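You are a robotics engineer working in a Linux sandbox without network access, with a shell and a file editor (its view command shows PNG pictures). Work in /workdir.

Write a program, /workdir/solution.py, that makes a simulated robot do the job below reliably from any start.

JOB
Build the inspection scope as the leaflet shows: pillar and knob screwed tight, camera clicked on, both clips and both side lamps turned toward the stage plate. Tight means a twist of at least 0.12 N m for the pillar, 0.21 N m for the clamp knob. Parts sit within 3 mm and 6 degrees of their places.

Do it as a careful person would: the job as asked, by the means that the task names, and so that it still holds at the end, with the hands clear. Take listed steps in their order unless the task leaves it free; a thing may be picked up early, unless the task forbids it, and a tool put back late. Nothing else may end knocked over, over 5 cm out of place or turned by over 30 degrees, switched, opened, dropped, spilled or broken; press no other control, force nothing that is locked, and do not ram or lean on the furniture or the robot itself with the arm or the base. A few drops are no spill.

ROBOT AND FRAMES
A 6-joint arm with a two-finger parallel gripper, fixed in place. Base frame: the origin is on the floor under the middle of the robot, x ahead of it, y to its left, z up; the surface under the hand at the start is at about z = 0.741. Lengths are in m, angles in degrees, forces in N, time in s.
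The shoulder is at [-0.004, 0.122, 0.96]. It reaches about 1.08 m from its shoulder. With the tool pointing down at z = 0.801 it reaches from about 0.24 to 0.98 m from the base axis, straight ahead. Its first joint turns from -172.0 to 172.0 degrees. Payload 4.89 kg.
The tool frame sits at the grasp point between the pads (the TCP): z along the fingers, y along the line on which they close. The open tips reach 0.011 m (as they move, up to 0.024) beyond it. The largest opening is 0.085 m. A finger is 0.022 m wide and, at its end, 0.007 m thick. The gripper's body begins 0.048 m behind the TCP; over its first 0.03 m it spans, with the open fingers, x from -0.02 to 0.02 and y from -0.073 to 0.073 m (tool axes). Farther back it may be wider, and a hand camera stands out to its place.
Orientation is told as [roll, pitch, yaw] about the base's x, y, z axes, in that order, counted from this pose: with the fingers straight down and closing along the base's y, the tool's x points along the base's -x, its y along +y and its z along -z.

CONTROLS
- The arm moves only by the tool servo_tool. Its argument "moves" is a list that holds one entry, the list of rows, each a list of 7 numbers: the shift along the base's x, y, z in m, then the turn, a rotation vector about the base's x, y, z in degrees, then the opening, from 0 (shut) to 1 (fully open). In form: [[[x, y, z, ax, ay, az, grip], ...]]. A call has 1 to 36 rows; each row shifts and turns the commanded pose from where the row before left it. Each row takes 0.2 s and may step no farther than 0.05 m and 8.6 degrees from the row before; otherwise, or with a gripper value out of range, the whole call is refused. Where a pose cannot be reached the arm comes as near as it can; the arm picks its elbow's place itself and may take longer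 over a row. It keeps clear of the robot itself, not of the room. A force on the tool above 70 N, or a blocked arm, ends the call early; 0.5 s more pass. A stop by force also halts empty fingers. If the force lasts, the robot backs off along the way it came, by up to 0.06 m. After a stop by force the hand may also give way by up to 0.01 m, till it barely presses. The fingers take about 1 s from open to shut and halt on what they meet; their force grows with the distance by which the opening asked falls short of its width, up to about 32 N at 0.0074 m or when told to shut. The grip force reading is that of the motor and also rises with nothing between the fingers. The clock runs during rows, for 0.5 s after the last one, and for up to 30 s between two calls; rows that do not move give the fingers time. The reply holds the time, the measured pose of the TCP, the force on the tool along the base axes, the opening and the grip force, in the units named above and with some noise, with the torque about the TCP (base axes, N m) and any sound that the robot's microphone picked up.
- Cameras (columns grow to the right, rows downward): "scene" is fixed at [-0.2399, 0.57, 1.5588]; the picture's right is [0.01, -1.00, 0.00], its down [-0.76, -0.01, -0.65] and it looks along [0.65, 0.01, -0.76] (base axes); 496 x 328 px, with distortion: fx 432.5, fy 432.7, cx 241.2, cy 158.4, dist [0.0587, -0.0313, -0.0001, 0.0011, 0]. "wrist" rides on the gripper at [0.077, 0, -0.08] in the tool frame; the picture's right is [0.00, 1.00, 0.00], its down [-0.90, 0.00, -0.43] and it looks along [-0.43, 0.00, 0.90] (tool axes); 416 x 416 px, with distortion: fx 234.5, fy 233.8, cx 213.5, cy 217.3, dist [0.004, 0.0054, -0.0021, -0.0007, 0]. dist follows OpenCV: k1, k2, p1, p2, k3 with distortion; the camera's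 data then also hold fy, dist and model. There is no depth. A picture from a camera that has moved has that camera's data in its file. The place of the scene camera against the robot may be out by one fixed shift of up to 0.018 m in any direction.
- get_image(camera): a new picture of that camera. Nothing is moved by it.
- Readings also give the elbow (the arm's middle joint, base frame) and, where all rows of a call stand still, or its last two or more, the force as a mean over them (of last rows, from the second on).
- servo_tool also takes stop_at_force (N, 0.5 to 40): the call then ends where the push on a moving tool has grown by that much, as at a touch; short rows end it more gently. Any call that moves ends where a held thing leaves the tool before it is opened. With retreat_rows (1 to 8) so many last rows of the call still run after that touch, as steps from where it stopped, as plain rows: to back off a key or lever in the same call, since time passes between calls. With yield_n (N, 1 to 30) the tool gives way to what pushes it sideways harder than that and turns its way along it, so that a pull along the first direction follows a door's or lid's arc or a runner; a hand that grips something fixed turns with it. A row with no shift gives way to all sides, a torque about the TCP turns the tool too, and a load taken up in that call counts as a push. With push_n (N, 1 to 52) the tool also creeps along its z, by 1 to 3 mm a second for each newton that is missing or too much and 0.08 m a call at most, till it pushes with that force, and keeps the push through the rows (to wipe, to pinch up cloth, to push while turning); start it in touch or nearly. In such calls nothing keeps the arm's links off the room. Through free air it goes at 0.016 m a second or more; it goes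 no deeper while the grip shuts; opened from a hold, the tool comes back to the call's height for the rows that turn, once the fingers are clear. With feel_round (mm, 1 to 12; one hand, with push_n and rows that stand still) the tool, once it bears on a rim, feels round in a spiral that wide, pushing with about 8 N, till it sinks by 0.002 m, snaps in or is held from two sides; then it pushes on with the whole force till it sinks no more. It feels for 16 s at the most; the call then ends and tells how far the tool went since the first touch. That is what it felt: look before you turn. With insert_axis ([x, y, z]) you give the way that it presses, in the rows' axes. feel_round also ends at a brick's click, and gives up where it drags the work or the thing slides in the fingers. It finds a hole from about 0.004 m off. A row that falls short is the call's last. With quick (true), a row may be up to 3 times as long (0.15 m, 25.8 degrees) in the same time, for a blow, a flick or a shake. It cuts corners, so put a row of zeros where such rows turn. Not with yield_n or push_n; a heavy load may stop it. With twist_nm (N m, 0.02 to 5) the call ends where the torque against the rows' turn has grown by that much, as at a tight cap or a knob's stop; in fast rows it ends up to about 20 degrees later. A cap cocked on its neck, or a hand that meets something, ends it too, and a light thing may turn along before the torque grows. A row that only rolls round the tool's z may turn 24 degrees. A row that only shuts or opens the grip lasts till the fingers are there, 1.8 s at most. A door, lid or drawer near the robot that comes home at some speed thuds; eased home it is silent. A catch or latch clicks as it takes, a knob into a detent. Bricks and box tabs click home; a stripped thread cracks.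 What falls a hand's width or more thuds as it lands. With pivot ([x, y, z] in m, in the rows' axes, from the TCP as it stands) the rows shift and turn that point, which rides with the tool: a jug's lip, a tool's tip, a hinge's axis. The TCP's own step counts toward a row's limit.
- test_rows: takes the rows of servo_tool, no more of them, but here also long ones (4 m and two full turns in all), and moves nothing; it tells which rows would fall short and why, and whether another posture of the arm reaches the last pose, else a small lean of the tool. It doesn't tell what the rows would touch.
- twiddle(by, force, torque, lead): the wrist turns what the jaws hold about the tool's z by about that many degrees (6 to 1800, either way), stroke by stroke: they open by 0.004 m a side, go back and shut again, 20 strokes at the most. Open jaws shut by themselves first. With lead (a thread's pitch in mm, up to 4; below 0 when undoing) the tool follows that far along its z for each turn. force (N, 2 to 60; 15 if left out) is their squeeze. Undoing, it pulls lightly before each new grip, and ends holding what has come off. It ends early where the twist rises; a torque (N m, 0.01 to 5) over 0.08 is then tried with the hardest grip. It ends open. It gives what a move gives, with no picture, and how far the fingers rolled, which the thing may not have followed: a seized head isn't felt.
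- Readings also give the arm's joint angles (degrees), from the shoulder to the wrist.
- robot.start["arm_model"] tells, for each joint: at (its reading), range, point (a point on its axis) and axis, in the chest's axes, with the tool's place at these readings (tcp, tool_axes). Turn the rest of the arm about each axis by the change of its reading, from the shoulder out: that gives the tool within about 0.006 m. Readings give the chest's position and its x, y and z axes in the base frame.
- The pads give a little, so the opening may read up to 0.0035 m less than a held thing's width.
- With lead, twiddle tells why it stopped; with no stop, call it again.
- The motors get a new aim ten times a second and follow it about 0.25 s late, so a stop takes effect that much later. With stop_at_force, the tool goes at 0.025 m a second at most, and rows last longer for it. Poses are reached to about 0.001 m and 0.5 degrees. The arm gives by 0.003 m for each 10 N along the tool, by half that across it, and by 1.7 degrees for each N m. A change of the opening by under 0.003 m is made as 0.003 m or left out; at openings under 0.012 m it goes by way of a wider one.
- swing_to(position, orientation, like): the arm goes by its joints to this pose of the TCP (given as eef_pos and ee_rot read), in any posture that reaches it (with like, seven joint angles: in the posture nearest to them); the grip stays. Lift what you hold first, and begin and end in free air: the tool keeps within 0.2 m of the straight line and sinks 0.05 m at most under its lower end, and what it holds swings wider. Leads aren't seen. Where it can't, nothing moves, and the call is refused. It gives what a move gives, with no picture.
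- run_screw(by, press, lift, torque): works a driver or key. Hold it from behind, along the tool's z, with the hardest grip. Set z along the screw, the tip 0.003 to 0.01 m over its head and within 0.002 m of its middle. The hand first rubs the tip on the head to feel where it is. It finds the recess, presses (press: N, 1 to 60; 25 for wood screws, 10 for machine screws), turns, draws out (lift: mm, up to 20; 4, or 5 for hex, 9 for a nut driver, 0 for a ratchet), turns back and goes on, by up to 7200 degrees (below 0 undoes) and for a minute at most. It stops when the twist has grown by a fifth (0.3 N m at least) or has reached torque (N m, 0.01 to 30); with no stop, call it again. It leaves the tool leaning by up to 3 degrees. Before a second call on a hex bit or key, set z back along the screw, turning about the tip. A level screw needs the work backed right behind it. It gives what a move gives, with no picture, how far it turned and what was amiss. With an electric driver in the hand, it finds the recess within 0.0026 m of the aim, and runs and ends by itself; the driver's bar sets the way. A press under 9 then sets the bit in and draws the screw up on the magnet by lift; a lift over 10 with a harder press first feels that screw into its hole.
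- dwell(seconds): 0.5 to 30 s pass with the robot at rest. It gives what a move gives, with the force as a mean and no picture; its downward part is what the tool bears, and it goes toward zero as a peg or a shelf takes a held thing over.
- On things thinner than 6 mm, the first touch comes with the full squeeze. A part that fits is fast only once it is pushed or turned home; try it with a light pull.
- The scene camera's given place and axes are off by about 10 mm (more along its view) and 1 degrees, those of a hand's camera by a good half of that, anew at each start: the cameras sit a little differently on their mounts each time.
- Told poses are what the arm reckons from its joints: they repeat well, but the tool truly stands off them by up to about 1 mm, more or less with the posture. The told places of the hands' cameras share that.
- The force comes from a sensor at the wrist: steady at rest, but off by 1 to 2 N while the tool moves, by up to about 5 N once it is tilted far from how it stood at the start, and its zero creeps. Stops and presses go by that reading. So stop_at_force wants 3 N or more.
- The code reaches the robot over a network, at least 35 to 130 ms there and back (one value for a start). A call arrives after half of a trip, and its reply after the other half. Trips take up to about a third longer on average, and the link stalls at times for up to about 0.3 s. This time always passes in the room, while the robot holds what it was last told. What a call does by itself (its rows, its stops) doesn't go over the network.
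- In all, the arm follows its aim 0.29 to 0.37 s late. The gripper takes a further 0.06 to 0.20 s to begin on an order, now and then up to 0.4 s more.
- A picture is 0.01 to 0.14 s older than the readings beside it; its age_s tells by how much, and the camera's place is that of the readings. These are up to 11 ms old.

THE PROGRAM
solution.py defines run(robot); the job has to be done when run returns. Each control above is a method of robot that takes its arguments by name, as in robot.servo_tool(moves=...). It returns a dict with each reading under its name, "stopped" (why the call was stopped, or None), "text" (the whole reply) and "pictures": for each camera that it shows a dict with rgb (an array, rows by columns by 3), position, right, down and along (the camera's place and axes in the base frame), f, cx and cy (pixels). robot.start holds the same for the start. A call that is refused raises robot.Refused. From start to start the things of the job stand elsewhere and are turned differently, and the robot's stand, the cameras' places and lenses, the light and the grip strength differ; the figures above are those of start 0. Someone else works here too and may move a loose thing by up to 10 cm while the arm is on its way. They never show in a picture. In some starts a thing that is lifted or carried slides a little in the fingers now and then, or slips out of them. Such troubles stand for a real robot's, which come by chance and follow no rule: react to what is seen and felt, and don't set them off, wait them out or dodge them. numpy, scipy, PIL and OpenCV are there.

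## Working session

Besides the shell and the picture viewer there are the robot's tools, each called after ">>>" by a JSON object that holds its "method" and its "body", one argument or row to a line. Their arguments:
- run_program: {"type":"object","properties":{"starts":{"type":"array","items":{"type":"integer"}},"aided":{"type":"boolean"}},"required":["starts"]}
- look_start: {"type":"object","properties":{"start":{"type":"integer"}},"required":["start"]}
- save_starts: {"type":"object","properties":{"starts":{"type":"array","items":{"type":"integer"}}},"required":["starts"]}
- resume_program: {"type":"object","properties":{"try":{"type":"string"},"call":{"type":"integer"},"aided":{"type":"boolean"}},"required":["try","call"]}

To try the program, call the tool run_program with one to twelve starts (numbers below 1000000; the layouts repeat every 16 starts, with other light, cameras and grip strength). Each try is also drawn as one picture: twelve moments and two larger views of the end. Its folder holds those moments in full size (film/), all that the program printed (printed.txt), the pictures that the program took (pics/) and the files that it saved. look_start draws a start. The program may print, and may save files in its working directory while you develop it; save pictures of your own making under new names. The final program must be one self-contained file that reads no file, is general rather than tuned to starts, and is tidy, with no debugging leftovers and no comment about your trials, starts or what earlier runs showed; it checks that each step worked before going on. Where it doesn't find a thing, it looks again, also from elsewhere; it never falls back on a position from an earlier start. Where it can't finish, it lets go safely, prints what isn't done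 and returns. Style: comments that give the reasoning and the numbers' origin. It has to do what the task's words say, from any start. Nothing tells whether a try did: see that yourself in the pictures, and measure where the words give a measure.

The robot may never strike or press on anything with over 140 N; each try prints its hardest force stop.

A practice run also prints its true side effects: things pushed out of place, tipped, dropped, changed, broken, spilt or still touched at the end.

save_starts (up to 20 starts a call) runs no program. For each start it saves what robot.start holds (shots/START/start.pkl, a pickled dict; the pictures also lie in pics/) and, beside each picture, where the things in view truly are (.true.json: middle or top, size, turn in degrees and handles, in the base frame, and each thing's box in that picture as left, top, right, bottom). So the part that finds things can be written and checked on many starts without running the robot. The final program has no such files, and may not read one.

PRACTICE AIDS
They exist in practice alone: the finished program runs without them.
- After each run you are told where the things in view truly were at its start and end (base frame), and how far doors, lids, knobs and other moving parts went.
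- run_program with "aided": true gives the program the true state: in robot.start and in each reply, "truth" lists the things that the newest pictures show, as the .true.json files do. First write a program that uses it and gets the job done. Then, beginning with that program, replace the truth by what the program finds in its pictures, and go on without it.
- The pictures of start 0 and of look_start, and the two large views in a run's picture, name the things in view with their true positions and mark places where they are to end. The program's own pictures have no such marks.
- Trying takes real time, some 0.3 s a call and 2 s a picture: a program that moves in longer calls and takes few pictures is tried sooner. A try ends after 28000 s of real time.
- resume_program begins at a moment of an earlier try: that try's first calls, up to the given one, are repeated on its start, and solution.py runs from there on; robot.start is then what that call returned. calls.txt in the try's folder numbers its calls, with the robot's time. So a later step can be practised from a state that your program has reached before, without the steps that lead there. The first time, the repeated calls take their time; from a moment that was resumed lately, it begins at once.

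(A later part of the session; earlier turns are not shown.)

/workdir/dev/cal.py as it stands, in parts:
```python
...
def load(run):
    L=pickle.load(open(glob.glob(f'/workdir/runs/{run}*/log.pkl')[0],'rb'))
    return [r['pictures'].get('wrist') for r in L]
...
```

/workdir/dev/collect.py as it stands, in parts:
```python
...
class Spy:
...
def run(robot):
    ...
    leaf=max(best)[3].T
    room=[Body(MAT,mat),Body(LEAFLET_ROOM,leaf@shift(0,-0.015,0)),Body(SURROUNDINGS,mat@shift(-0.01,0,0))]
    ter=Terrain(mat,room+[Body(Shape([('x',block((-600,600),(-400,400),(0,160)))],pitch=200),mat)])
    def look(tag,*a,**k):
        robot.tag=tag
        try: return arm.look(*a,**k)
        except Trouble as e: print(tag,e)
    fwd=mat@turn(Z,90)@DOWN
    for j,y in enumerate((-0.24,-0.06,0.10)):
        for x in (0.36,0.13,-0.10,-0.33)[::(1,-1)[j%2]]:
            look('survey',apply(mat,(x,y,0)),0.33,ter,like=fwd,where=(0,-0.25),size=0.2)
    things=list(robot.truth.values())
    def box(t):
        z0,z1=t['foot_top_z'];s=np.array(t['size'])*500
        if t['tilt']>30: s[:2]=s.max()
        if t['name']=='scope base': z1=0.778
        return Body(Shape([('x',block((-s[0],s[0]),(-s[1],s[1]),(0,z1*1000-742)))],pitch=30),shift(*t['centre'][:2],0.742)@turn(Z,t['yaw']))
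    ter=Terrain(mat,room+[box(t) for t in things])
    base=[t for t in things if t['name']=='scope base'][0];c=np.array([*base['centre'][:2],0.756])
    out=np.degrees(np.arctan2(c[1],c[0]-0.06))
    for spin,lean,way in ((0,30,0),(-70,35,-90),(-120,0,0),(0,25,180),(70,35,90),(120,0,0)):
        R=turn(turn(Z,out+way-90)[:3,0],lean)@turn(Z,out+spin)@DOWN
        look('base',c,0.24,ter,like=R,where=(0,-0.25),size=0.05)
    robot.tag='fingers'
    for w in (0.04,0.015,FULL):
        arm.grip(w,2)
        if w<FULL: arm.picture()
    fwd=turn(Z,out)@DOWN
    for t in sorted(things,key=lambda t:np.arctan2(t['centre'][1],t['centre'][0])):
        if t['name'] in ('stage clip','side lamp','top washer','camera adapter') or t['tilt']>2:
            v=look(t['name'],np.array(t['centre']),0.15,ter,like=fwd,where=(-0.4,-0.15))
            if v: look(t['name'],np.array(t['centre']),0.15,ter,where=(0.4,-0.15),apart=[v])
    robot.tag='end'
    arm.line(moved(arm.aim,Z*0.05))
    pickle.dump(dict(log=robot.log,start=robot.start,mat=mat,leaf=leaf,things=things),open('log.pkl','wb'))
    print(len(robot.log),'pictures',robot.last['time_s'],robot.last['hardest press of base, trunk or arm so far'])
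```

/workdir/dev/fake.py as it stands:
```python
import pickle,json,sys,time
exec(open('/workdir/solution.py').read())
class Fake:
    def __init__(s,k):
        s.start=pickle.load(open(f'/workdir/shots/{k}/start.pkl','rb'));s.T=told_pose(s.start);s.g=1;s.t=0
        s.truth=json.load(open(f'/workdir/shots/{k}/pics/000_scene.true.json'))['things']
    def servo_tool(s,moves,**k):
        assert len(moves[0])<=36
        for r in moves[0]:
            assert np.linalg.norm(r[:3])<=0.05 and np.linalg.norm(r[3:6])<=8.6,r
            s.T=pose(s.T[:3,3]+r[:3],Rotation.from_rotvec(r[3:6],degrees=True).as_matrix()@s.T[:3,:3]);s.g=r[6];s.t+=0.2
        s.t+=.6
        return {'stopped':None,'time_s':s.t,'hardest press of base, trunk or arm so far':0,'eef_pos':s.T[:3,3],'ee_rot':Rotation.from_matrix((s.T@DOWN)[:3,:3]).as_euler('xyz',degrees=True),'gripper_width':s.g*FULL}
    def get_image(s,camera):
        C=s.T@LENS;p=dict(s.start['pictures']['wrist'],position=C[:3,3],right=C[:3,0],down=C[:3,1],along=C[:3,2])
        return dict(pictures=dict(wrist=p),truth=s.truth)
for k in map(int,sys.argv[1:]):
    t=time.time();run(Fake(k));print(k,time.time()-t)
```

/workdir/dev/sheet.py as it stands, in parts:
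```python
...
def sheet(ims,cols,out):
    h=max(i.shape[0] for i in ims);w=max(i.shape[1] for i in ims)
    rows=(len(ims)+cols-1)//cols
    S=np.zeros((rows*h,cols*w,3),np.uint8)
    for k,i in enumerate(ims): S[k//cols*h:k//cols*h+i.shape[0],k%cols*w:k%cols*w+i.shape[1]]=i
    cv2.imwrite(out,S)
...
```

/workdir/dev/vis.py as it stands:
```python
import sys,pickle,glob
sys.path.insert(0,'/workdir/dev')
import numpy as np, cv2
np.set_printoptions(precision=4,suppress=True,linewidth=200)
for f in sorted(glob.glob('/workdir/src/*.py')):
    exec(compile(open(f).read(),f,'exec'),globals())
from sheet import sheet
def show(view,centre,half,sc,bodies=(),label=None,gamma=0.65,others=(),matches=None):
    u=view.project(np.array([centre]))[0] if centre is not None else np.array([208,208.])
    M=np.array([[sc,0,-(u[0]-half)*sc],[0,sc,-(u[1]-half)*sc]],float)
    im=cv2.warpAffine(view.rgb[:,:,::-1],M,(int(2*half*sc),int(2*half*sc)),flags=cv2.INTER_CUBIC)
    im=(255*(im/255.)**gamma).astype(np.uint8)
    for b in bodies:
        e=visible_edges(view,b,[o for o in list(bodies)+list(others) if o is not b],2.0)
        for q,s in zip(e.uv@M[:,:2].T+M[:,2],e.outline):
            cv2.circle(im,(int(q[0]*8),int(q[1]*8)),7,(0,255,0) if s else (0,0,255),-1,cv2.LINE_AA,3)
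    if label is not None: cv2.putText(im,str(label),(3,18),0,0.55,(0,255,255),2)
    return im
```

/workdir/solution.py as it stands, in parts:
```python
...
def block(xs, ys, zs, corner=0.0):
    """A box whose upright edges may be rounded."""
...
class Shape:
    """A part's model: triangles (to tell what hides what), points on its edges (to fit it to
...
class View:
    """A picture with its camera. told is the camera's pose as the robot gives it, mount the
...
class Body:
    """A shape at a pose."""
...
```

```bash
cd /workdir; sed -i "s/,robot.last\['hardest press of base, trunk or arm so far'\]//" dev/collect.py; cat src/*.py dev/collect.py > solution.py; python - <<'E'
exec(open('/workdir/dev/vis.py').read())
L=pickle.load(open('runs/007_start0/log.pkl','rb'))
sheet([show(View(r['picture']),None,208,0.8,label=r['tag']) for r in L['log'][:24]],6,'v/a.png')
for r in L['log'][:20]: print(r['last']['eef_pos'],r['last']['ee_rot'])
print([t for t in L['things'] if t['name'] in('parts board','leaflet')], {t['name'] for t in L['things']})
E
```

```text
[0.5763, 0.4566, 0.9615] [0.1, 0.2, 44.7]
[0.4926, 0.5134, 0.9856] [0.1, 0.1, 45.2]
[0.3293, 0.6758, 0.9856] [0.1, 0.1, 45.2]
[0.1671, 0.8381, 0.9856] [0.1, 0.1, 45.2]
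[0.2351, 0.9052, 0.9745] [1.7, -19.9, 39.7]
[0.382, 0.728, 0.9443] [-0.1, 0.0, 45.1]
[0.6195, 0.64, 0.9855] [-0.1, 0.0, 45.1]
[0.7235, 0.5357, 0.9709] [-19.8, -1.6, 40.2]
[0.7722, 0.647, 0.9623] [1.9, -19.8, 39.6]
[0.6744, 0.6934, 0.9748] [1.9, -19.8, 39.6]
[0.5138, 0.8465, 1.0014] [4.0, -39.8, 38.5]
[0.3824, 0.9454, 0.9816] [30.8, -27.2, -7.5]
[0.4597, 0.6811, 0.905] [-0.1, -30.0, 59.6]
[0.434, 0.7685, 0.8989] [-13.5, -32.5, -6.5]
[0.5013, 0.7006, 0.912] [-0.1, 0.1, -60.4]
[0.5012, 0.7519, 0.9116] [-0.2, 0.0, 60.0]
[0.5495, 0.7015, 0.899] [13.5, -32.7, 125.5]
[0.4581, 0.7268, 0.9112] [0.1, -0.2, 179.4]
[0.4581, 0.7268, 0.9112] [0.1, -0.2, 179.4]
[0.4581, 0.7268, 0.9112] [0.1, -0.2, 179.4]
[] {'top washer', 'camera adapter', 'scope base', 'short sleeve', 'lens arm', 'side lamp', 'clamp knob', 'ring lamp', 'pillar', 'zoom lens', 'long sleeve', 'stage plate', 'guide rod', 'stage clip'}
```

View /workdir/v/a.png

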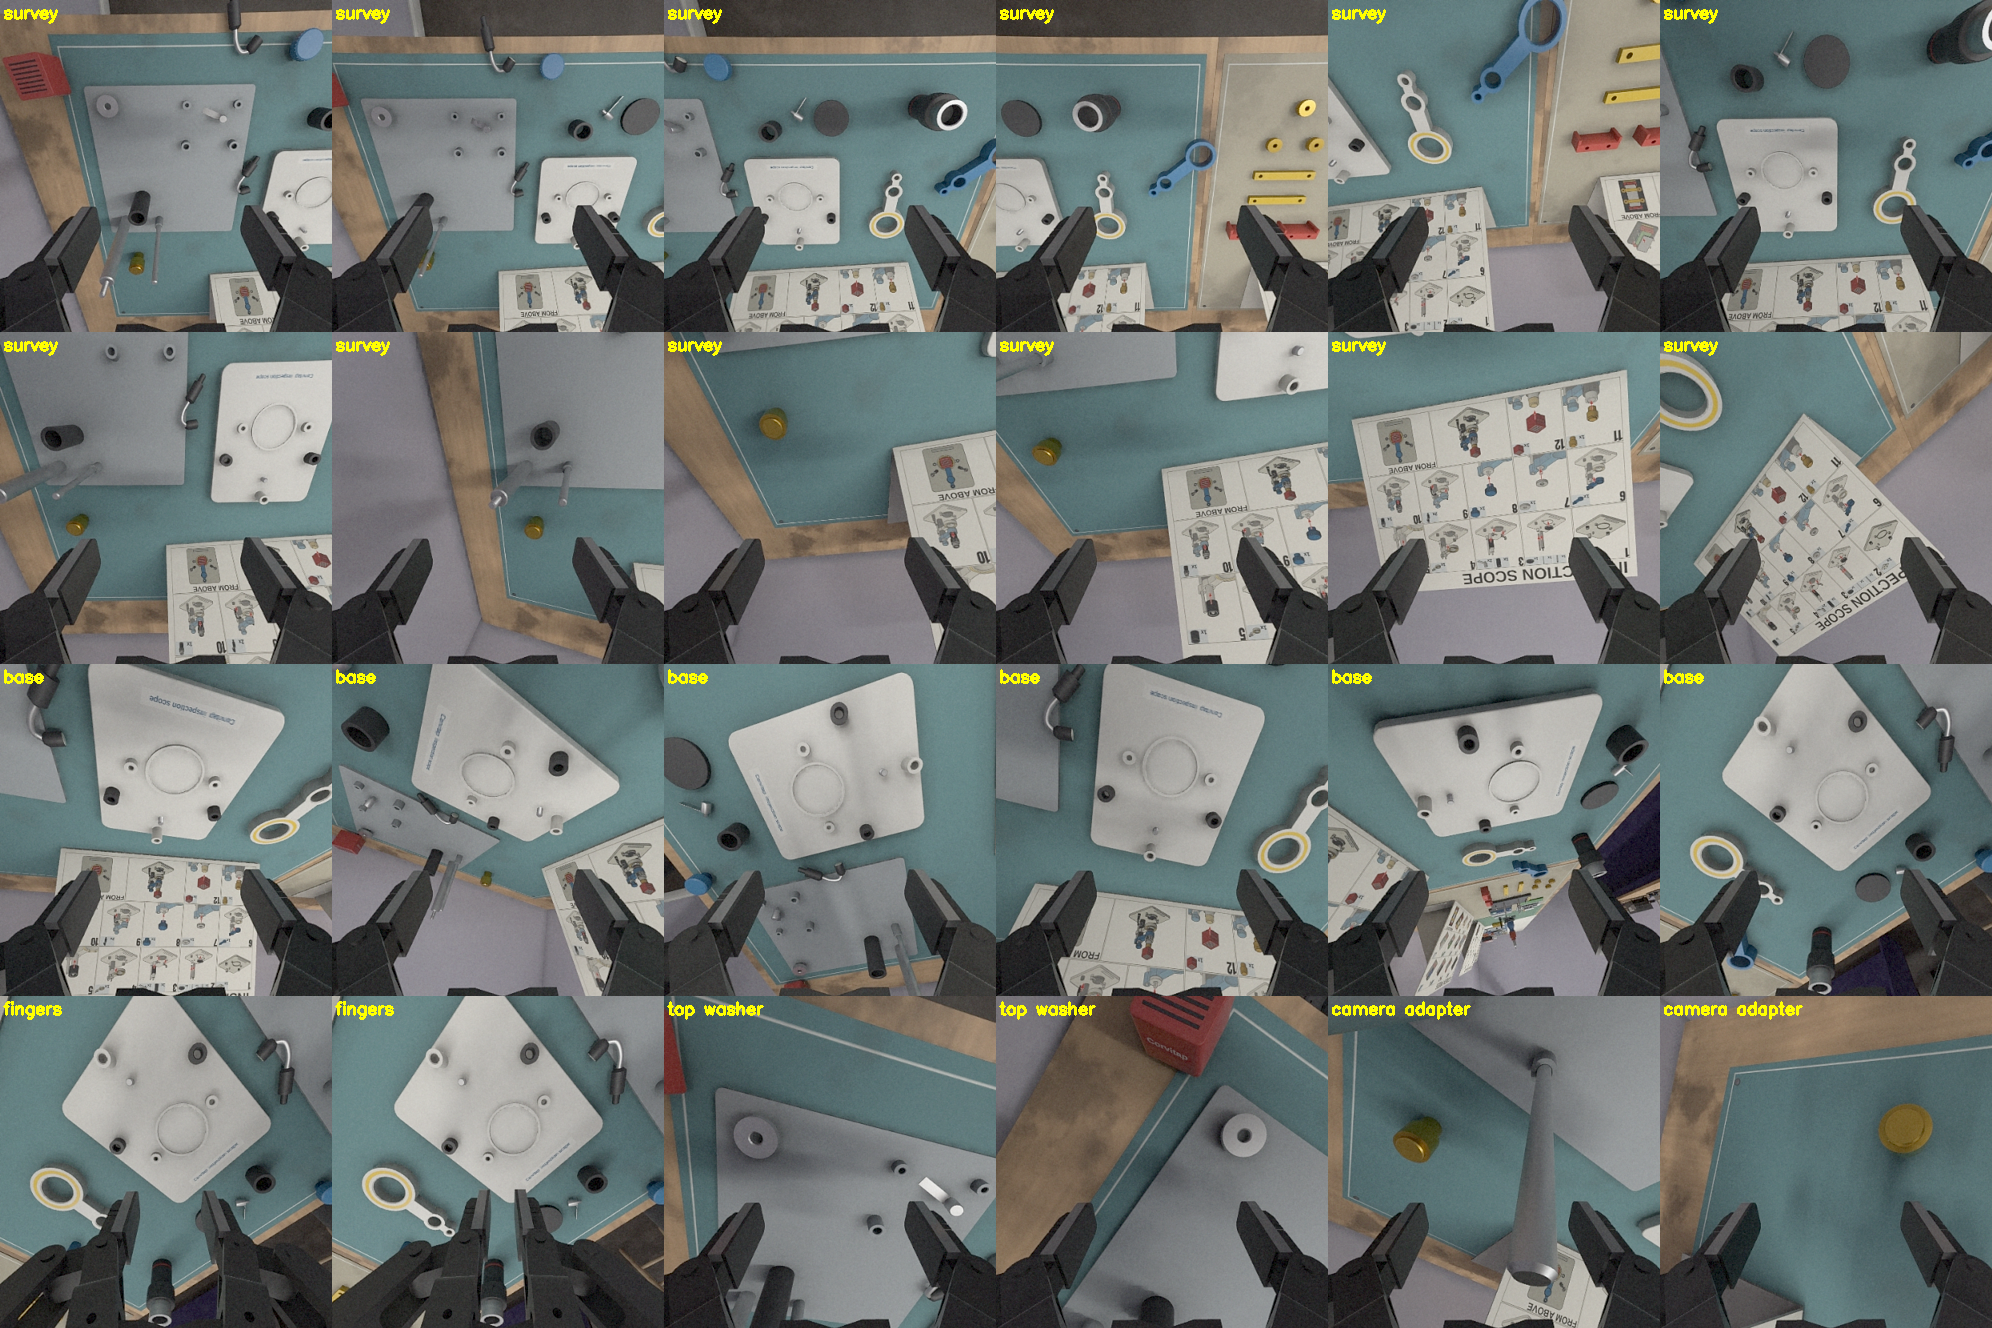

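```bash
cd /workdir; python - <<'E'
s=open('dev/collect.py').read()
s=s.replace('''    for j,y in enumerate((-0.24,-0.06,0.10)):
        for x in (0.36,0.13,-0.10,-0.33)[::(1,-1)[j%2]]:
            look(''','''    for x,y in ((.4,-.28),(.17,-.28),(-.08,-.28),(-.32,-.28),(-.34,.04),(-.12,-.08),(.12,-.06),(.33,.14),(.38,-.08)):
            look(''')
s=s.replace("room+[box(t) for t in things])","room+[box(t) for t in things]+[Body(Shape([('x',block((-600,600),(-400,400),(0,40)))],pitch=200),mat)])")
open('dev/collect.py','w').write(s)
E
cat src/*.py dev/collect.py > solution.py; cd v; python ../dev/fake.py 0 1 2 3 4 5 6 7 8 9 10 11 12 13 14 15 | paste - -
```

```text
side lamp no place to look from	side lamp no place to look from
stage clip no place to look from	23 pictures 84.80000000000054
0 1.6298155784606934	stage clip no place to look from
stage clip no place to look from	29 pictures 92.8000000000006
1 1.5455131530761719	side lamp no place to look from
stage clip no place to look from	stage clip no place to look from
23 pictures 77.00000000000044	2 1.3890528678894043
stage clip no place to look from	stage clip no place to look from
side lamp no place to look from	25 pictures 93.80000000000065
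3 1.5683958530426025	side lamp no place to look from
stage clip no place to look from	stage clip no place to look from
23 pictures 74.60000000000042	4 1.5327231884002686
stage clip no place to look from	side lamp no place to look from
25 pictures 80.20000000000046	5 1.3677012920379639
stage clip no place to look from	side lamp no place to look from
stage clip no place to look from	25 pictures 81.80000000000048
6 1.5848133563995361	stage clip no place to look from
side lamp no place to look from	stage clip no place to look from
27 pictures 102.60000000000072	7 1.8904929161071777
side lamp no place to look from	side lamp no place to look from
stage clip no place to look from	23 pictures 73.40000000000039
8 1.5335183143615723	side lamp no place to look from
stage clip no place to look from	side lamp no place to look from
17 pictures 57.40000000000023	9 1.3848505020141602
side lamp no place to look from	stage clip no place to look from
side lamp no place to look from	stage clip no place to look from
21 pictures 70.60000000000036	10 1.3819587230682373
stage clip no place to look from	stage clip no place to look from
side lamp no place to look from	side lamp no place to look from
21 pictures 69.60000000000036	11 1.4293544292449951
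stage clip no place to look from	side lamp no place to look from
side lamp no place to look from	stage clip no place to look from
21 pictures 66.80000000000032	12 1.342494010925293
stage clip no place to look from	side lamp no place to look from
stage clip no place to look from	side lamp no place to look from
21 pictures 71.40000000000039	13 1.5838570594787598
stage clip no place to look from	stage clip no place to look from
side lamp no place to look from	23 pictures 79.00000000000045
14 1.6500616073608398	stage clip no place to look from
stage clip no place to look from	side lamp no place to look from
side lamp no place to look from	21 pictures 69.60000000000036
15 1.473165512084961	
```

>>> {"method": "run_program", "body": {
  "starts": [1,3,4,5,6,7,8,9],
  "aided": true
}}

```text
start 1: the program ran to its end; ended at 104 s after 60 calls; force stops 0; side effects: none; picture: runs/008_start1/film.png
truly, at the start (base frame, m): scope base middle [0.45, 0.518, 0.76], turned -46.0 degrees; stage plate middle [0.267, 0.558, 0.746], turned 123.0 degrees; stage clip middle [0.703, 0.24, 0.747], turned -22.0 degrees; side lamp middle [0.785, 0.352, 0.753], turned -64.0 degrees; stage clip middle [0.218, 0.589, 0.747], turned -126.0 degrees; side lamp middle [0.557, 0.134, 0.753], turned 122.0 degrees; guide rod middle [0.674, 0.381, 0.813], turned -45.0 degrees; long sleeve middle [0.757, 0.266, 0.771], turned -121.0 degrees; short sleeve middle [0.639, 0.146, 0.756], turned 100.0 degrees; ring lamp middle [0.38, 0.671, 0.751], turned -57.0 degrees; lens arm middle [0.173, 0.683, 0.753], turned 178.0 degrees; top washer middle [0.571, 0.187, 0.757], turned -45.0 degrees; zoom lens middle [0.149, 0.537, 0.789], turned 25.0 degrees; camera adapter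 middle [0.438, 0.296, 0.767], turned -23.0 degrees; pillar middle [0.72, 0.335, 0.821], turned -45.0 degrees; clamp knob middle [0.779, 0.44, 0.755], turned -56.0 degrees
truly, at the end (base frame, m): scope base middle [0.45, 0.518, 0.76], turned -46.0 degrees; stage plate middle [0.267, 0.558, 0.746], turned 123.0 degrees; stage clip middle [0.703, 0.24, 0.747], turned -22.0 degrees; side lamp middle [0.785, 0.352, 0.753], turned -64.0 degrees; stage clip middle [0.218, 0.589, 0.747], turned -126.0 degrees; side lamp middle [0.557, 0.134, 0.753], turned 122.0 degrees; guide rod middle [0.674, 0.381, 0.813], turned -45.0 degrees; long sleeve middle [0.757, 0.266, 0.771], turned -121.0 degrees; short sleeve middle [0.639, 0.146, 0.756], turned 100.0 degrees; ring lamp middle [0.38, 0.671, 0.751], turned -57.0 degrees; lens arm middle [0.173, 0.683, 0.753], turned 178.0 degrees; top washer middle [0.571, 0.187, 0.757], turned -45.0 degrees; zoom lens middle [0.149, 0.537, 0.789], turned 25.0 degrees; camera adapter middle [0.438, 0.296, 0.767], turned -23.0 degrees; pillar middle [0.72, 0.335, 0.821], turned -45.0 degrees; clamp knob middle [0.779, 0.44, 0.755], turned -56.0 degrees
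stage clip no place to look from
stage clip no place to look from
29 pictures 104.4

start 3: the program ran to its end; ended at 104 s after 52 calls; force stops 0; side effects: none; picture: runs/008_start3/film.png
truly, at the start (base frame, m): scope base middle [0.544, 0.559, 0.76], turned -45.0 degrees; stage plate middle [0.386, 0.823, 0.746], turned 17.0 degrees; stage clip middle [0.583, 0.205, 0.748], turned 49.0 degrees; side lamp middle [0.349, 0.571, 0.749], turned -122.0 degrees; stage clip middle [0.701, 0.653, 0.75], turned 78.0 degrees; side lamp middle [0.781, 0.294, 0.754], turned 85.0 degrees; guide rod middle [0.798, 0.391, 0.813], turned -52.0 degrees; long sleeve middle [0.74, 0.607, 0.772], turned 35.0 degrees; short sleeve middle [0.449, 0.359, 0.757], turned -50.0 degrees; ring lamp middle [0.474, 0.69, 0.751], turned -49.0 degrees; lens arm middle [0.271, 0.755, 0.753], turned -134.0 degrees; top washer middle [0.673, 0.211, 0.757], turned -52.0 degrees; zoom lens middle [0.267, 0.637, 0.789], turned -157.0 degrees; camera adapter middle [0.892, 0.391, 0.758], turned -55.0 degrees; pillar middle [0.838, 0.341, 0.821], turned -52.0 degrees; clamp knob middle [0.649, 0.354, 0.761], turned 35.0 degrees
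truly, at the end (base frame, m): scope base middle [0.544, 0.559, 0.76], turned -45.0 degrees; stage plate middle [0.386, 0.823, 0.746], turned 17.0 degrees; stage clip middle [0.583, 0.205, 0.748], turned 49.0 degrees; side lamp middle [0.349, 0.571, 0.749], turned -122.0 degrees; stage clip middle [0.701, 0.653, 0.75], turned 78.0 degrees; side lamp middle [0.781, 0.294, 0.754], turned 85.0 degrees; guide rod middle [0.798, 0.391, 0.813], turned -52.0 degrees; long sleeve middle [0.74, 0.607, 0.772], turned 35.0 degrees; short sleeve middle [0.449, 0.359, 0.757], turned -50.0 degrees; ring lamp middle [0.474, 0.69, 0.751], turned -49.0 degrees; lens arm middle [0.271, 0.755, 0.753], turned -134.0 degrees; top washer middle [0.673, 0.211, 0.757], turned -52.0 degrees; zoom lens middle [0.267, 0.637, 0.789], turned -157.0 degrees; camera adapter middle [0.892, 0.391, 0.758], turned -55.0 degrees; pillar middle [0.838, 0.341, 0.821], turned -52.0 degrees; clamp knob middle [0.649, 0.354, 0.761], turned 35.0 degrees
stage clip no place to look from
stage clip no place to look from
side lamp no place to look from
25 pictures 104.1

start 4: the program ran to its end; ended at 85 s after 48 calls; force stops 0; side effects: none; picture: runs/008_start4/film.png
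truly, at the start (base frame, m): scope base middle [0.466, 0.631, 0.76], turned -41.0 degrees; stage plate middle [0.3, 0.673, 0.746], turned -19.0 degrees; stage clip middle [0.565, 0.559, 0.752], turned -111.0 degrees; side lamp middle [0.527, 0.3, 0.753], turned -54.0 degrees; stage clip middle [0.325, 0.647, 0.748], turned -116.0 degrees; side lamp middle [0.869, 0.519, 0.749], turned -149.0 degrees; guide rod middle [0.71, 0.486, 0.813], turned -45.0 degrees; long sleeve middle [0.739, 0.563, 0.772], turned 135.0 degrees; short sleeve middle [0.563, 0.76, 0.757], turned 113.0 degrees; ring lamp middle [0.411, 0.828, 0.751], turned -44.0 degrees; lens arm middle [0.303, 0.879, 0.753], turned -75.0 degrees; top washer middle [0.607, 0.293, 0.757], turned -45.0 degrees; zoom lens middle [0.353, 0.502, 0.789], turned -69.0 degrees; camera adapter middle [0.7, 0.601, 0.762], turned 168.0 degrees; pillar middle [0.755, 0.441, 0.821], turned -45.0 degrees; clamp knob middle [0.394, 0.451, 0.755], turned -45.0 degrees
truly, at the end (base frame, m): scope base middle [0.466, 0.631, 0.76], turned -41.0 degrees; stage plate middle [0.3, 0.673, 0.746], turned -19.0 degrees; stage clip middle [0.565, 0.559, 0.752], turned -111.0 degrees; side lamp middle [0.527, 0.3, 0.753], turned -54.0 degrees; stage clip middle [0.325, 0.647, 0.748], turned -116.0 degrees; side lamp middle [0.869, 0.519, 0.749], turned -149.0 degrees; guide rod middle [0.71, 0.486, 0.813], turned -45.0 degrees; long sleeve middle [0.739, 0.563, 0.772], turned 135.0 degrees; short sleeve middle [0.563, 0.76, 0.757], turned 113.0 degrees; ring lamp middle [0.411, 0.828, 0.751], turned -44.0 degrees; lens arm middle [0.303, 0.879, 0.753], turned -75.0 degrees; top washer middle [0.607, 0.293, 0.757], turned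 -45.0 degrees; zoom lens middle [0.353, 0.502, 0.789], turned -69.0 degrees; camera adapter middle [0.7, 0.601, 0.762], turned 168.0 degrees; pillar middle [0.755, 0.441, 0.821], turned -45.0 degrees; clamp knob middle [0.394, 0.451, 0.755], turned -45.0 degrees
side lamp no place to look from
stage clip no place to look from
stage clip no place to look from
23 pictures 85.0

start 5: the program ran to its end; ended at 91 s after 52 calls; force stops 0; side effects: none; picture: runs/008_start5/film.png
truly, at the start (base frame, m): scope base middle [0.365, 0.653, 0.76], turned -45.0 degrees; stage plate middle [0.212, 0.56, 0.746], turned 91.0 degrees; stage clip middle [0.479, 0.272, 0.75], turned -173.0 degrees; side lamp middle [0.529, 0.444, 0.754], turned 53.0 degrees; stage clip middle [0.609, 0.34, 0.755], turned -29.0 degrees; side lamp middle [0.392, 0.367, 0.749], turned 29.0 degrees; guide rod middle [0.66, 0.478, 0.813], turned -49.0 degrees; long sleeve middle [0.293, 0.81, 0.772], turned 50.0 degrees; short sleeve middle [0.59, 0.661, 0.757], turned 160.0 degrees; ring lamp middle [0.18, 0.771, 0.751], turned 47.0 degrees; lens arm middle [0.355, 0.931, 0.753], turned 127.0 degrees; top washer middle [0.544, 0.292, 0.757], turned -49.0 degrees; zoom lens middle [0.125, 0.646, 0.789], turned -149.0 degrees; camera adapter middle [0.601, 0.5, 0.767], turned -103.0 degrees; pillar middle [0.702, 0.43, 0.821], turned -49.0 degrees; clamp knob middle [0.755, 0.543, 0.755], turned -150.0 degrees
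truly, at the end (base frame, m): scope base middle [0.365, 0.653, 0.76], turned -45.0 degrees; stage plate middle [0.212, 0.56, 0.746], turned 91.0 degrees; stage clip middle [0.479, 0.272, 0.75], turned -173.0 degrees; side lamp middle [0.529, 0.444, 0.754], turned 53.0 degrees; side lamp middle [0.392, 0.367, 0.749], turned 29.0 degrees; guide rod middle [0.66, 0.478, 0.813], turned -49.0 degrees; long sleeve middle [0.293, 0.81, 0.772], turned 50.0 degrees; short sleeve middle [0.59, 0.661, 0.757], turned 160.0 degrees; ring lamp middle [0.18, 0.771, 0.751], turned 47.0 degrees; lens arm middle [0.355, 0.931, 0.753], turned 127.0 degrees; top washer middle [0.544, 0.292, 0.757], turned -49.0 degrees; zoom lens middle [0.125, 0.646, 0.789], turned -149.0 degrees; camera adapter middle [0.601, 0.5, 0.767], turned -103.0 degrees; pillar middle [0.702, 0.43, 0.821], turned -49.0 degrees; clamp knob middle [0.755, 0.543, 0.755], turned -150.0 degrees; video camera middle [0.322, 0.469, 0.765], turned 134.0 degrees
stage clip no place to look from
side lamp no place to look from
25 pictures 90.4

start 6: the program ran to its end; ended at 88 s after 52 calls; force stops 0; side effects: none; picture: runs/008_start6/film.png
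truly, at the start (base frame, m): scope base middle [0.534, 0.539, 0.76], turned -43.0 degrees; stage plate middle [0.251, 0.673, 0.746], turned -171.0 degrees; stage clip middle [0.699, 0.589, 0.75], turned -125.0 degrees; side lamp middle [0.693, 0.419, 0.754], turned 70.0 degrees; stage clip middle [0.831, 0.261, 0.748], turned 29.0 degrees; side lamp middle [0.507, 0.307, 0.749], turned -163.0 degrees; guide rod middle [0.78, 0.416, 0.813], turned -45.0 degrees; long sleeve middle [0.758, 0.375, 0.777], turned 159.0 degrees; short sleeve middle [0.76, 0.196, 0.756], turned -59.0 degrees; ring lamp middle [0.479, 0.711, 0.751], turned -45.0 degrees; lens arm middle [0.394, 0.859, 0.753], turned 17.0 degrees; top washer middle [0.677, 0.222, 0.757], turned -45.0 degrees; zoom lens middle [0.369, 0.477, 0.789], turned -28.0 degrees; camera adapter middle [0.464, 0.397, 0.762], turned 112.0 degrees; pillar middle [0.826, 0.371, 0.821], turned -45.0 degrees; clamp knob middle [0.684, 0.133, 0.755], turned 111.0 degrees
truly, at the end (base frame, m): scope base middle [0.534, 0.539, 0.76], turned -43.0 degrees; stage plate middle [0.251, 0.673, 0.746], turned -171.0 degrees; stage clip middle [0.699, 0.589, 0.75], turned -125.0 degrees; side lamp middle [0.693, 0.419, 0.754], turned 70.0 degrees; stage clip middle [0.831, 0.261, 0.748], turned 29.0 degrees; side lamp middle [0.507, 0.307, 0.749], turned -163.0 degrees; guide rod middle [0.78, 0.416, 0.813], turned -45.0 degrees; long sleeve middle [0.758, 0.375, 0.777], turned 159.0 degrees; ring lamp middle [0.479, 0.711, 0.751], turned -45.0 degrees; lens arm middle [0.394, 0.859, 0.753], turned 17.0 degrees; top washer middle [0.677, 0.222, 0.757], turned -45.0 degrees; zoom lens middle [0.369, 0.477, 0.789], turned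 -28.0 degrees; camera adapter middle [0.464, 0.397, 0.762], turned 112.0 degrees; pillar middle [0.826, 0.371, 0.821], turned -45.0 degrees; video camera middle [0.666, 0.638, 0.765], turned -55.0 degrees; parts board middle [0.692, 0.362, 0.755], turned -45.0 degrees
stage clip no place to look from
side lamp no place to look from
stage clip no place to look from
25 pictures 88.2

start 7: the program ran to its end; ended at 115 s after 56 calls; force stops 0; side effects: none; picture: runs/008_start7/film.png
truly, at the start (base frame, m): scope base middle [0.75, 0.014, 0.76], turned -90.0 degrees; stage plate middle [0.778, 0.279, 0.746], turned 98.0 degrees; stage clip middle [0.522, -0.114, 0.75], turned 67.0 degrees; side lamp middle [0.897, -0.11, 0.749], turned 69.0 degrees; stage clip middle [0.575, -0.053, 0.75], turned 146.0 degrees; side lamp middle [0.73, -0.255, 0.754], turned -134.0 degrees; guide rod middle [0.796, -0.258, 0.813], turned -90.0 degrees; long sleeve middle [0.494, -0.3, 0.772], turned 97.0 degrees; short sleeve middle [0.624, -0.201, 0.762], turned -1.0 degrees; ring lamp middle [0.753, 0.186, 0.751], turned -86.0 degrees; lens arm middle [0.571, 0.355, 0.753], turned 75.0 degrees; top washer middle [0.586, -0.322, 0.757], turned -90.0 degrees; zoom lens middle [0.614, 0.176, 0.789], turned -22.0 degrees; camera adapter middle [0.958, -0.306, 0.762], turned -77.0 degrees; pillar middle [0.796, -0.322, 0.821], turned -90.0 degrees; clamp knob middle [0.729, -0.396, 0.755], turned 50.0 degrees
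truly, at the end (base frame, m): scope base middle [0.75, 0.014, 0.76], turned -90.0 degrees; stage plate middle [0.778, 0.279, 0.746], turned 98.0 degrees; stage clip middle [0.522, -0.114, 0.75], turned 67.0 degrees; side lamp middle [0.897, -0.11, 0.749], turned 69.0 degrees; stage clip middle [0.575, -0.053, 0.75], turned 146.0 degrees; side lamp middle [0.73, -0.255, 0.754], turned -134.0 degrees; guide rod middle [0.796, -0.258, 0.813], turned -90.0 degrees; long sleeve middle [0.494, -0.3, 0.772], turned 97.0 degrees; short sleeve middle [0.624, -0.201, 0.762], turned -1.0 degrees; ring lamp middle [0.753, 0.186, 0.751], turned -86.0 degrees; lens arm middle [0.571, 0.355, 0.753], turned 75.0 degrees; top washer middle [0.586, -0.322, 0.757], turned -90.0 degrees; zoom lens middle [0.614, 0.176, 0.789], turned -22.0 degrees; camera adapter middle [0.958, -0.306, 0.762], turned -77.0 degrees; pillar middle [0.796, -0.322, 0.821], turned -90.0 degrees; clamp knob middle [0.729, -0.396, 0.755], turned 50.0 degrees
stage clip no place to look from
side lamp no place to look from
stage clip no place to look from
27 pictures 114.9

start 8: the program ran to its end; ended at 80 s after 48 calls; force stops 0; side effects: none; picture: runs/008_start8/film.png
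truly, at the start (base frame, m): scope base middle [0.514, 0.669, 0.76], turned -47.0 degrees; stage plate middle [0.437, 0.921, 0.746], turned 93.0 degrees; stage clip middle [0.417, 0.548, 0.75], turned 123.0 degrees; side lamp middle [0.701, 0.614, 0.752], turned 105.0 degrees; stage clip middle [0.581, 0.504, 0.755], turned -95.0 degrees; side lamp middle [0.468, 0.373, 0.747], turned 15.0 degrees; guide rod middle [0.745, 0.522, 0.813], turned -45.0 degrees; long sleeve middle [0.31, 0.631, 0.772], turned 48.0 degrees; short sleeve middle [0.572, 0.303, 0.757], turned -68.0 degrees; ring lamp middle [0.362, 0.79, 0.751], turned -54.0 degrees; lens arm middle [0.207, 0.808, 0.753], turned -27.0 degrees; top washer middle [0.642, 0.328, 0.757], turned -45.0 degrees; zoom lens middle [0.33, 0.542, 0.789], turned -28.0 degrees; camera adapter middle [0.617, 0.433, 0.767], turned -40.0 degrees; pillar middle [0.791, 0.477, 0.821], turned -45.0 degrees; clamp knob middle [0.778, 0.591, 0.755], turned 72.0 degrees
truly, at the end (base frame, m): scope base middle [0.514, 0.669, 0.76], turned -47.0 degrees; stage plate middle [0.437, 0.921, 0.746], turned 93.0 degrees; stage clip middle [0.417, 0.548, 0.75], turned 123.0 degrees; side lamp middle [0.701, 0.614, 0.752], turned 105.0 degrees; stage clip middle [0.581, 0.504, 0.755], turned -95.0 degrees; side lamp middle [0.468, 0.373, 0.747], turned 15.0 degrees; guide rod middle [0.745, 0.522, 0.813], turned -45.0 degrees; long sleeve middle [0.31, 0.631, 0.772], turned 48.0 degrees; short sleeve middle [0.572, 0.303, 0.757], turned -68.0 degrees; ring lamp middle [0.362, 0.79, 0.751], turned -54.0 degrees; lens arm middle [0.207, 0.808, 0.753], turned -27.0 degrees; top washer middle [0.642, 0.328, 0.757], turned -45.0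 degrees; zoom lens middle [0.33, 0.542, 0.789], turned -28.0 degrees; camera adapter middle [0.617, 0.433, 0.767], turned -40.0 degrees; pillar middle [0.791, 0.477, 0.821], turned -45.0 degrees; clamp knob middle [0.778, 0.591, 0.755], turned 72.0 degrees
side lamp no place to look from
side lamp no place to look from
stage clip no place to look from
23 pictures 79.7

start 9: the program ran to its end; ended at 77 s after 44 calls; force stops 0; side effects: none; picture: runs/008_start9/film.png
truly, at the start (base frame, m): scope base middle [0.509, 0.523, 0.76], turned -45.0 degrees; stage plate middle [0.207, 0.622, 0.746], turned 71.0 degrees; stage clip middle [0.362, 0.37, 0.75], turned -143.0 degrees; side lamp middle [0.272, 0.588, 0.749], turned 114.0 degrees; side lamp middle [0.432, 0.372, 0.749], turned 146.0 degrees; guide rod middle [0.761, 0.382, 0.813], turned -41.0 degrees; long sleeve middle [0.697, 0.433, 0.777], turned -81.0 degrees; short sleeve middle [0.836, 0.431, 0.757], turned 166.0 degrees; ring lamp middle [0.406, 0.669, 0.751], turned -19.0 degrees; lens arm middle [0.317, 0.832, 0.753], turned -84.0 degrees; zoom lens middle [0.289, 0.475, 0.789], turned -80.0 degrees; pillar middle [0.809, 0.34, 0.821], turned -41.0 degrees; clamp knob middle [0.714, 0.322, 0.76], turned -170.0 degrees; video camera middle [0.629, 0.642, 0.765], turned -58.0 degrees; thumb nut middle [0.021, 0.792, 0.749], turned -45.0 degrees; thumb nut middle [0.088, 0.81, 0.749], turned -45.0 degrees
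truly, at the end (base frame, m): scope base middle [0.509, 0.523, 0.76], turned -45.0 degrees; stage plate middle [0.207, 0.622, 0.746], turned 71.0 degrees; stage clip middle [0.362, 0.37, 0.75], turned -143.0 degrees; side lamp middle [0.272, 0.588, 0.749], turned 114.0 degrees; stage clip middle [0.527, 0.242, 0.75], turned -5.0 degrees; side lamp middle [0.432, 0.372, 0.749], turned 146.0 degrees; guide rod middle [0.761, 0.382, 0.813], turned -41.0 degrees; long sleeve middle [0.697, 0.433, 0.777], turned -81.0 degrees; short sleeve middle [0.836, 0.431, 0.757], turned 166.0 degrees; ring lamp middle [0.406, 0.669, 0.751], turned -19.0 degrees; lens arm middle [0.317, 0.832, 0.753], turned -84.0 degrees; top washer middle [0.671, 0.181, 0.757], turned -41.0 degrees; zoom lens middle [0.289, 0.475, 0.789], turned -80.0 degrees; camera adapter middle [0.522, 0.288, 0.767], turned -75.0 degrees; pillar middle [0.809, 0.34, 0.821], turned -41.0 degrees; clamp knob middle [0.714, 0.322, 0.76], turned -170.0 degrees
stage clip no place to look from
side lamp no place to look from
stage clip no place to look from
side lamp no place to look from
21 pictures 77.1
```

```bash
cd /workdir; sed -i "s/like=fwd,where=(-0.4,-0.15))/like=fwd,where=(-0.4,-0.15),size=0.06)/; s/where=(0.4,-0.15),apart=\[v\])/where=(0.4,-0.15),apart=[v],size=0.06)/" dev/collect.py; cat src/*.py dev/collect.py > solution.py; cd v; python ../dev/fake.py 0 2 10 11 12 13 14 15 | paste - -
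```

```text
29 pictures 98.00000000000064	0 1.2796456813812256
29 pictures 97.80000000000065	2 1.2432036399841309
29 pictures 97.60000000000063	10 1.2473196983337402
29 pictures 94.20000000000061	11 1.1990985870361328
29 pictures 90.00000000000054	12 1.1744945049285889
29 pictures 103.80000000000074	13 1.2821595668792725
29 pictures 100.20000000000067	14 1.2557103633880615
29 pictures 94.2000000000006	15 1.2312703132629395
```

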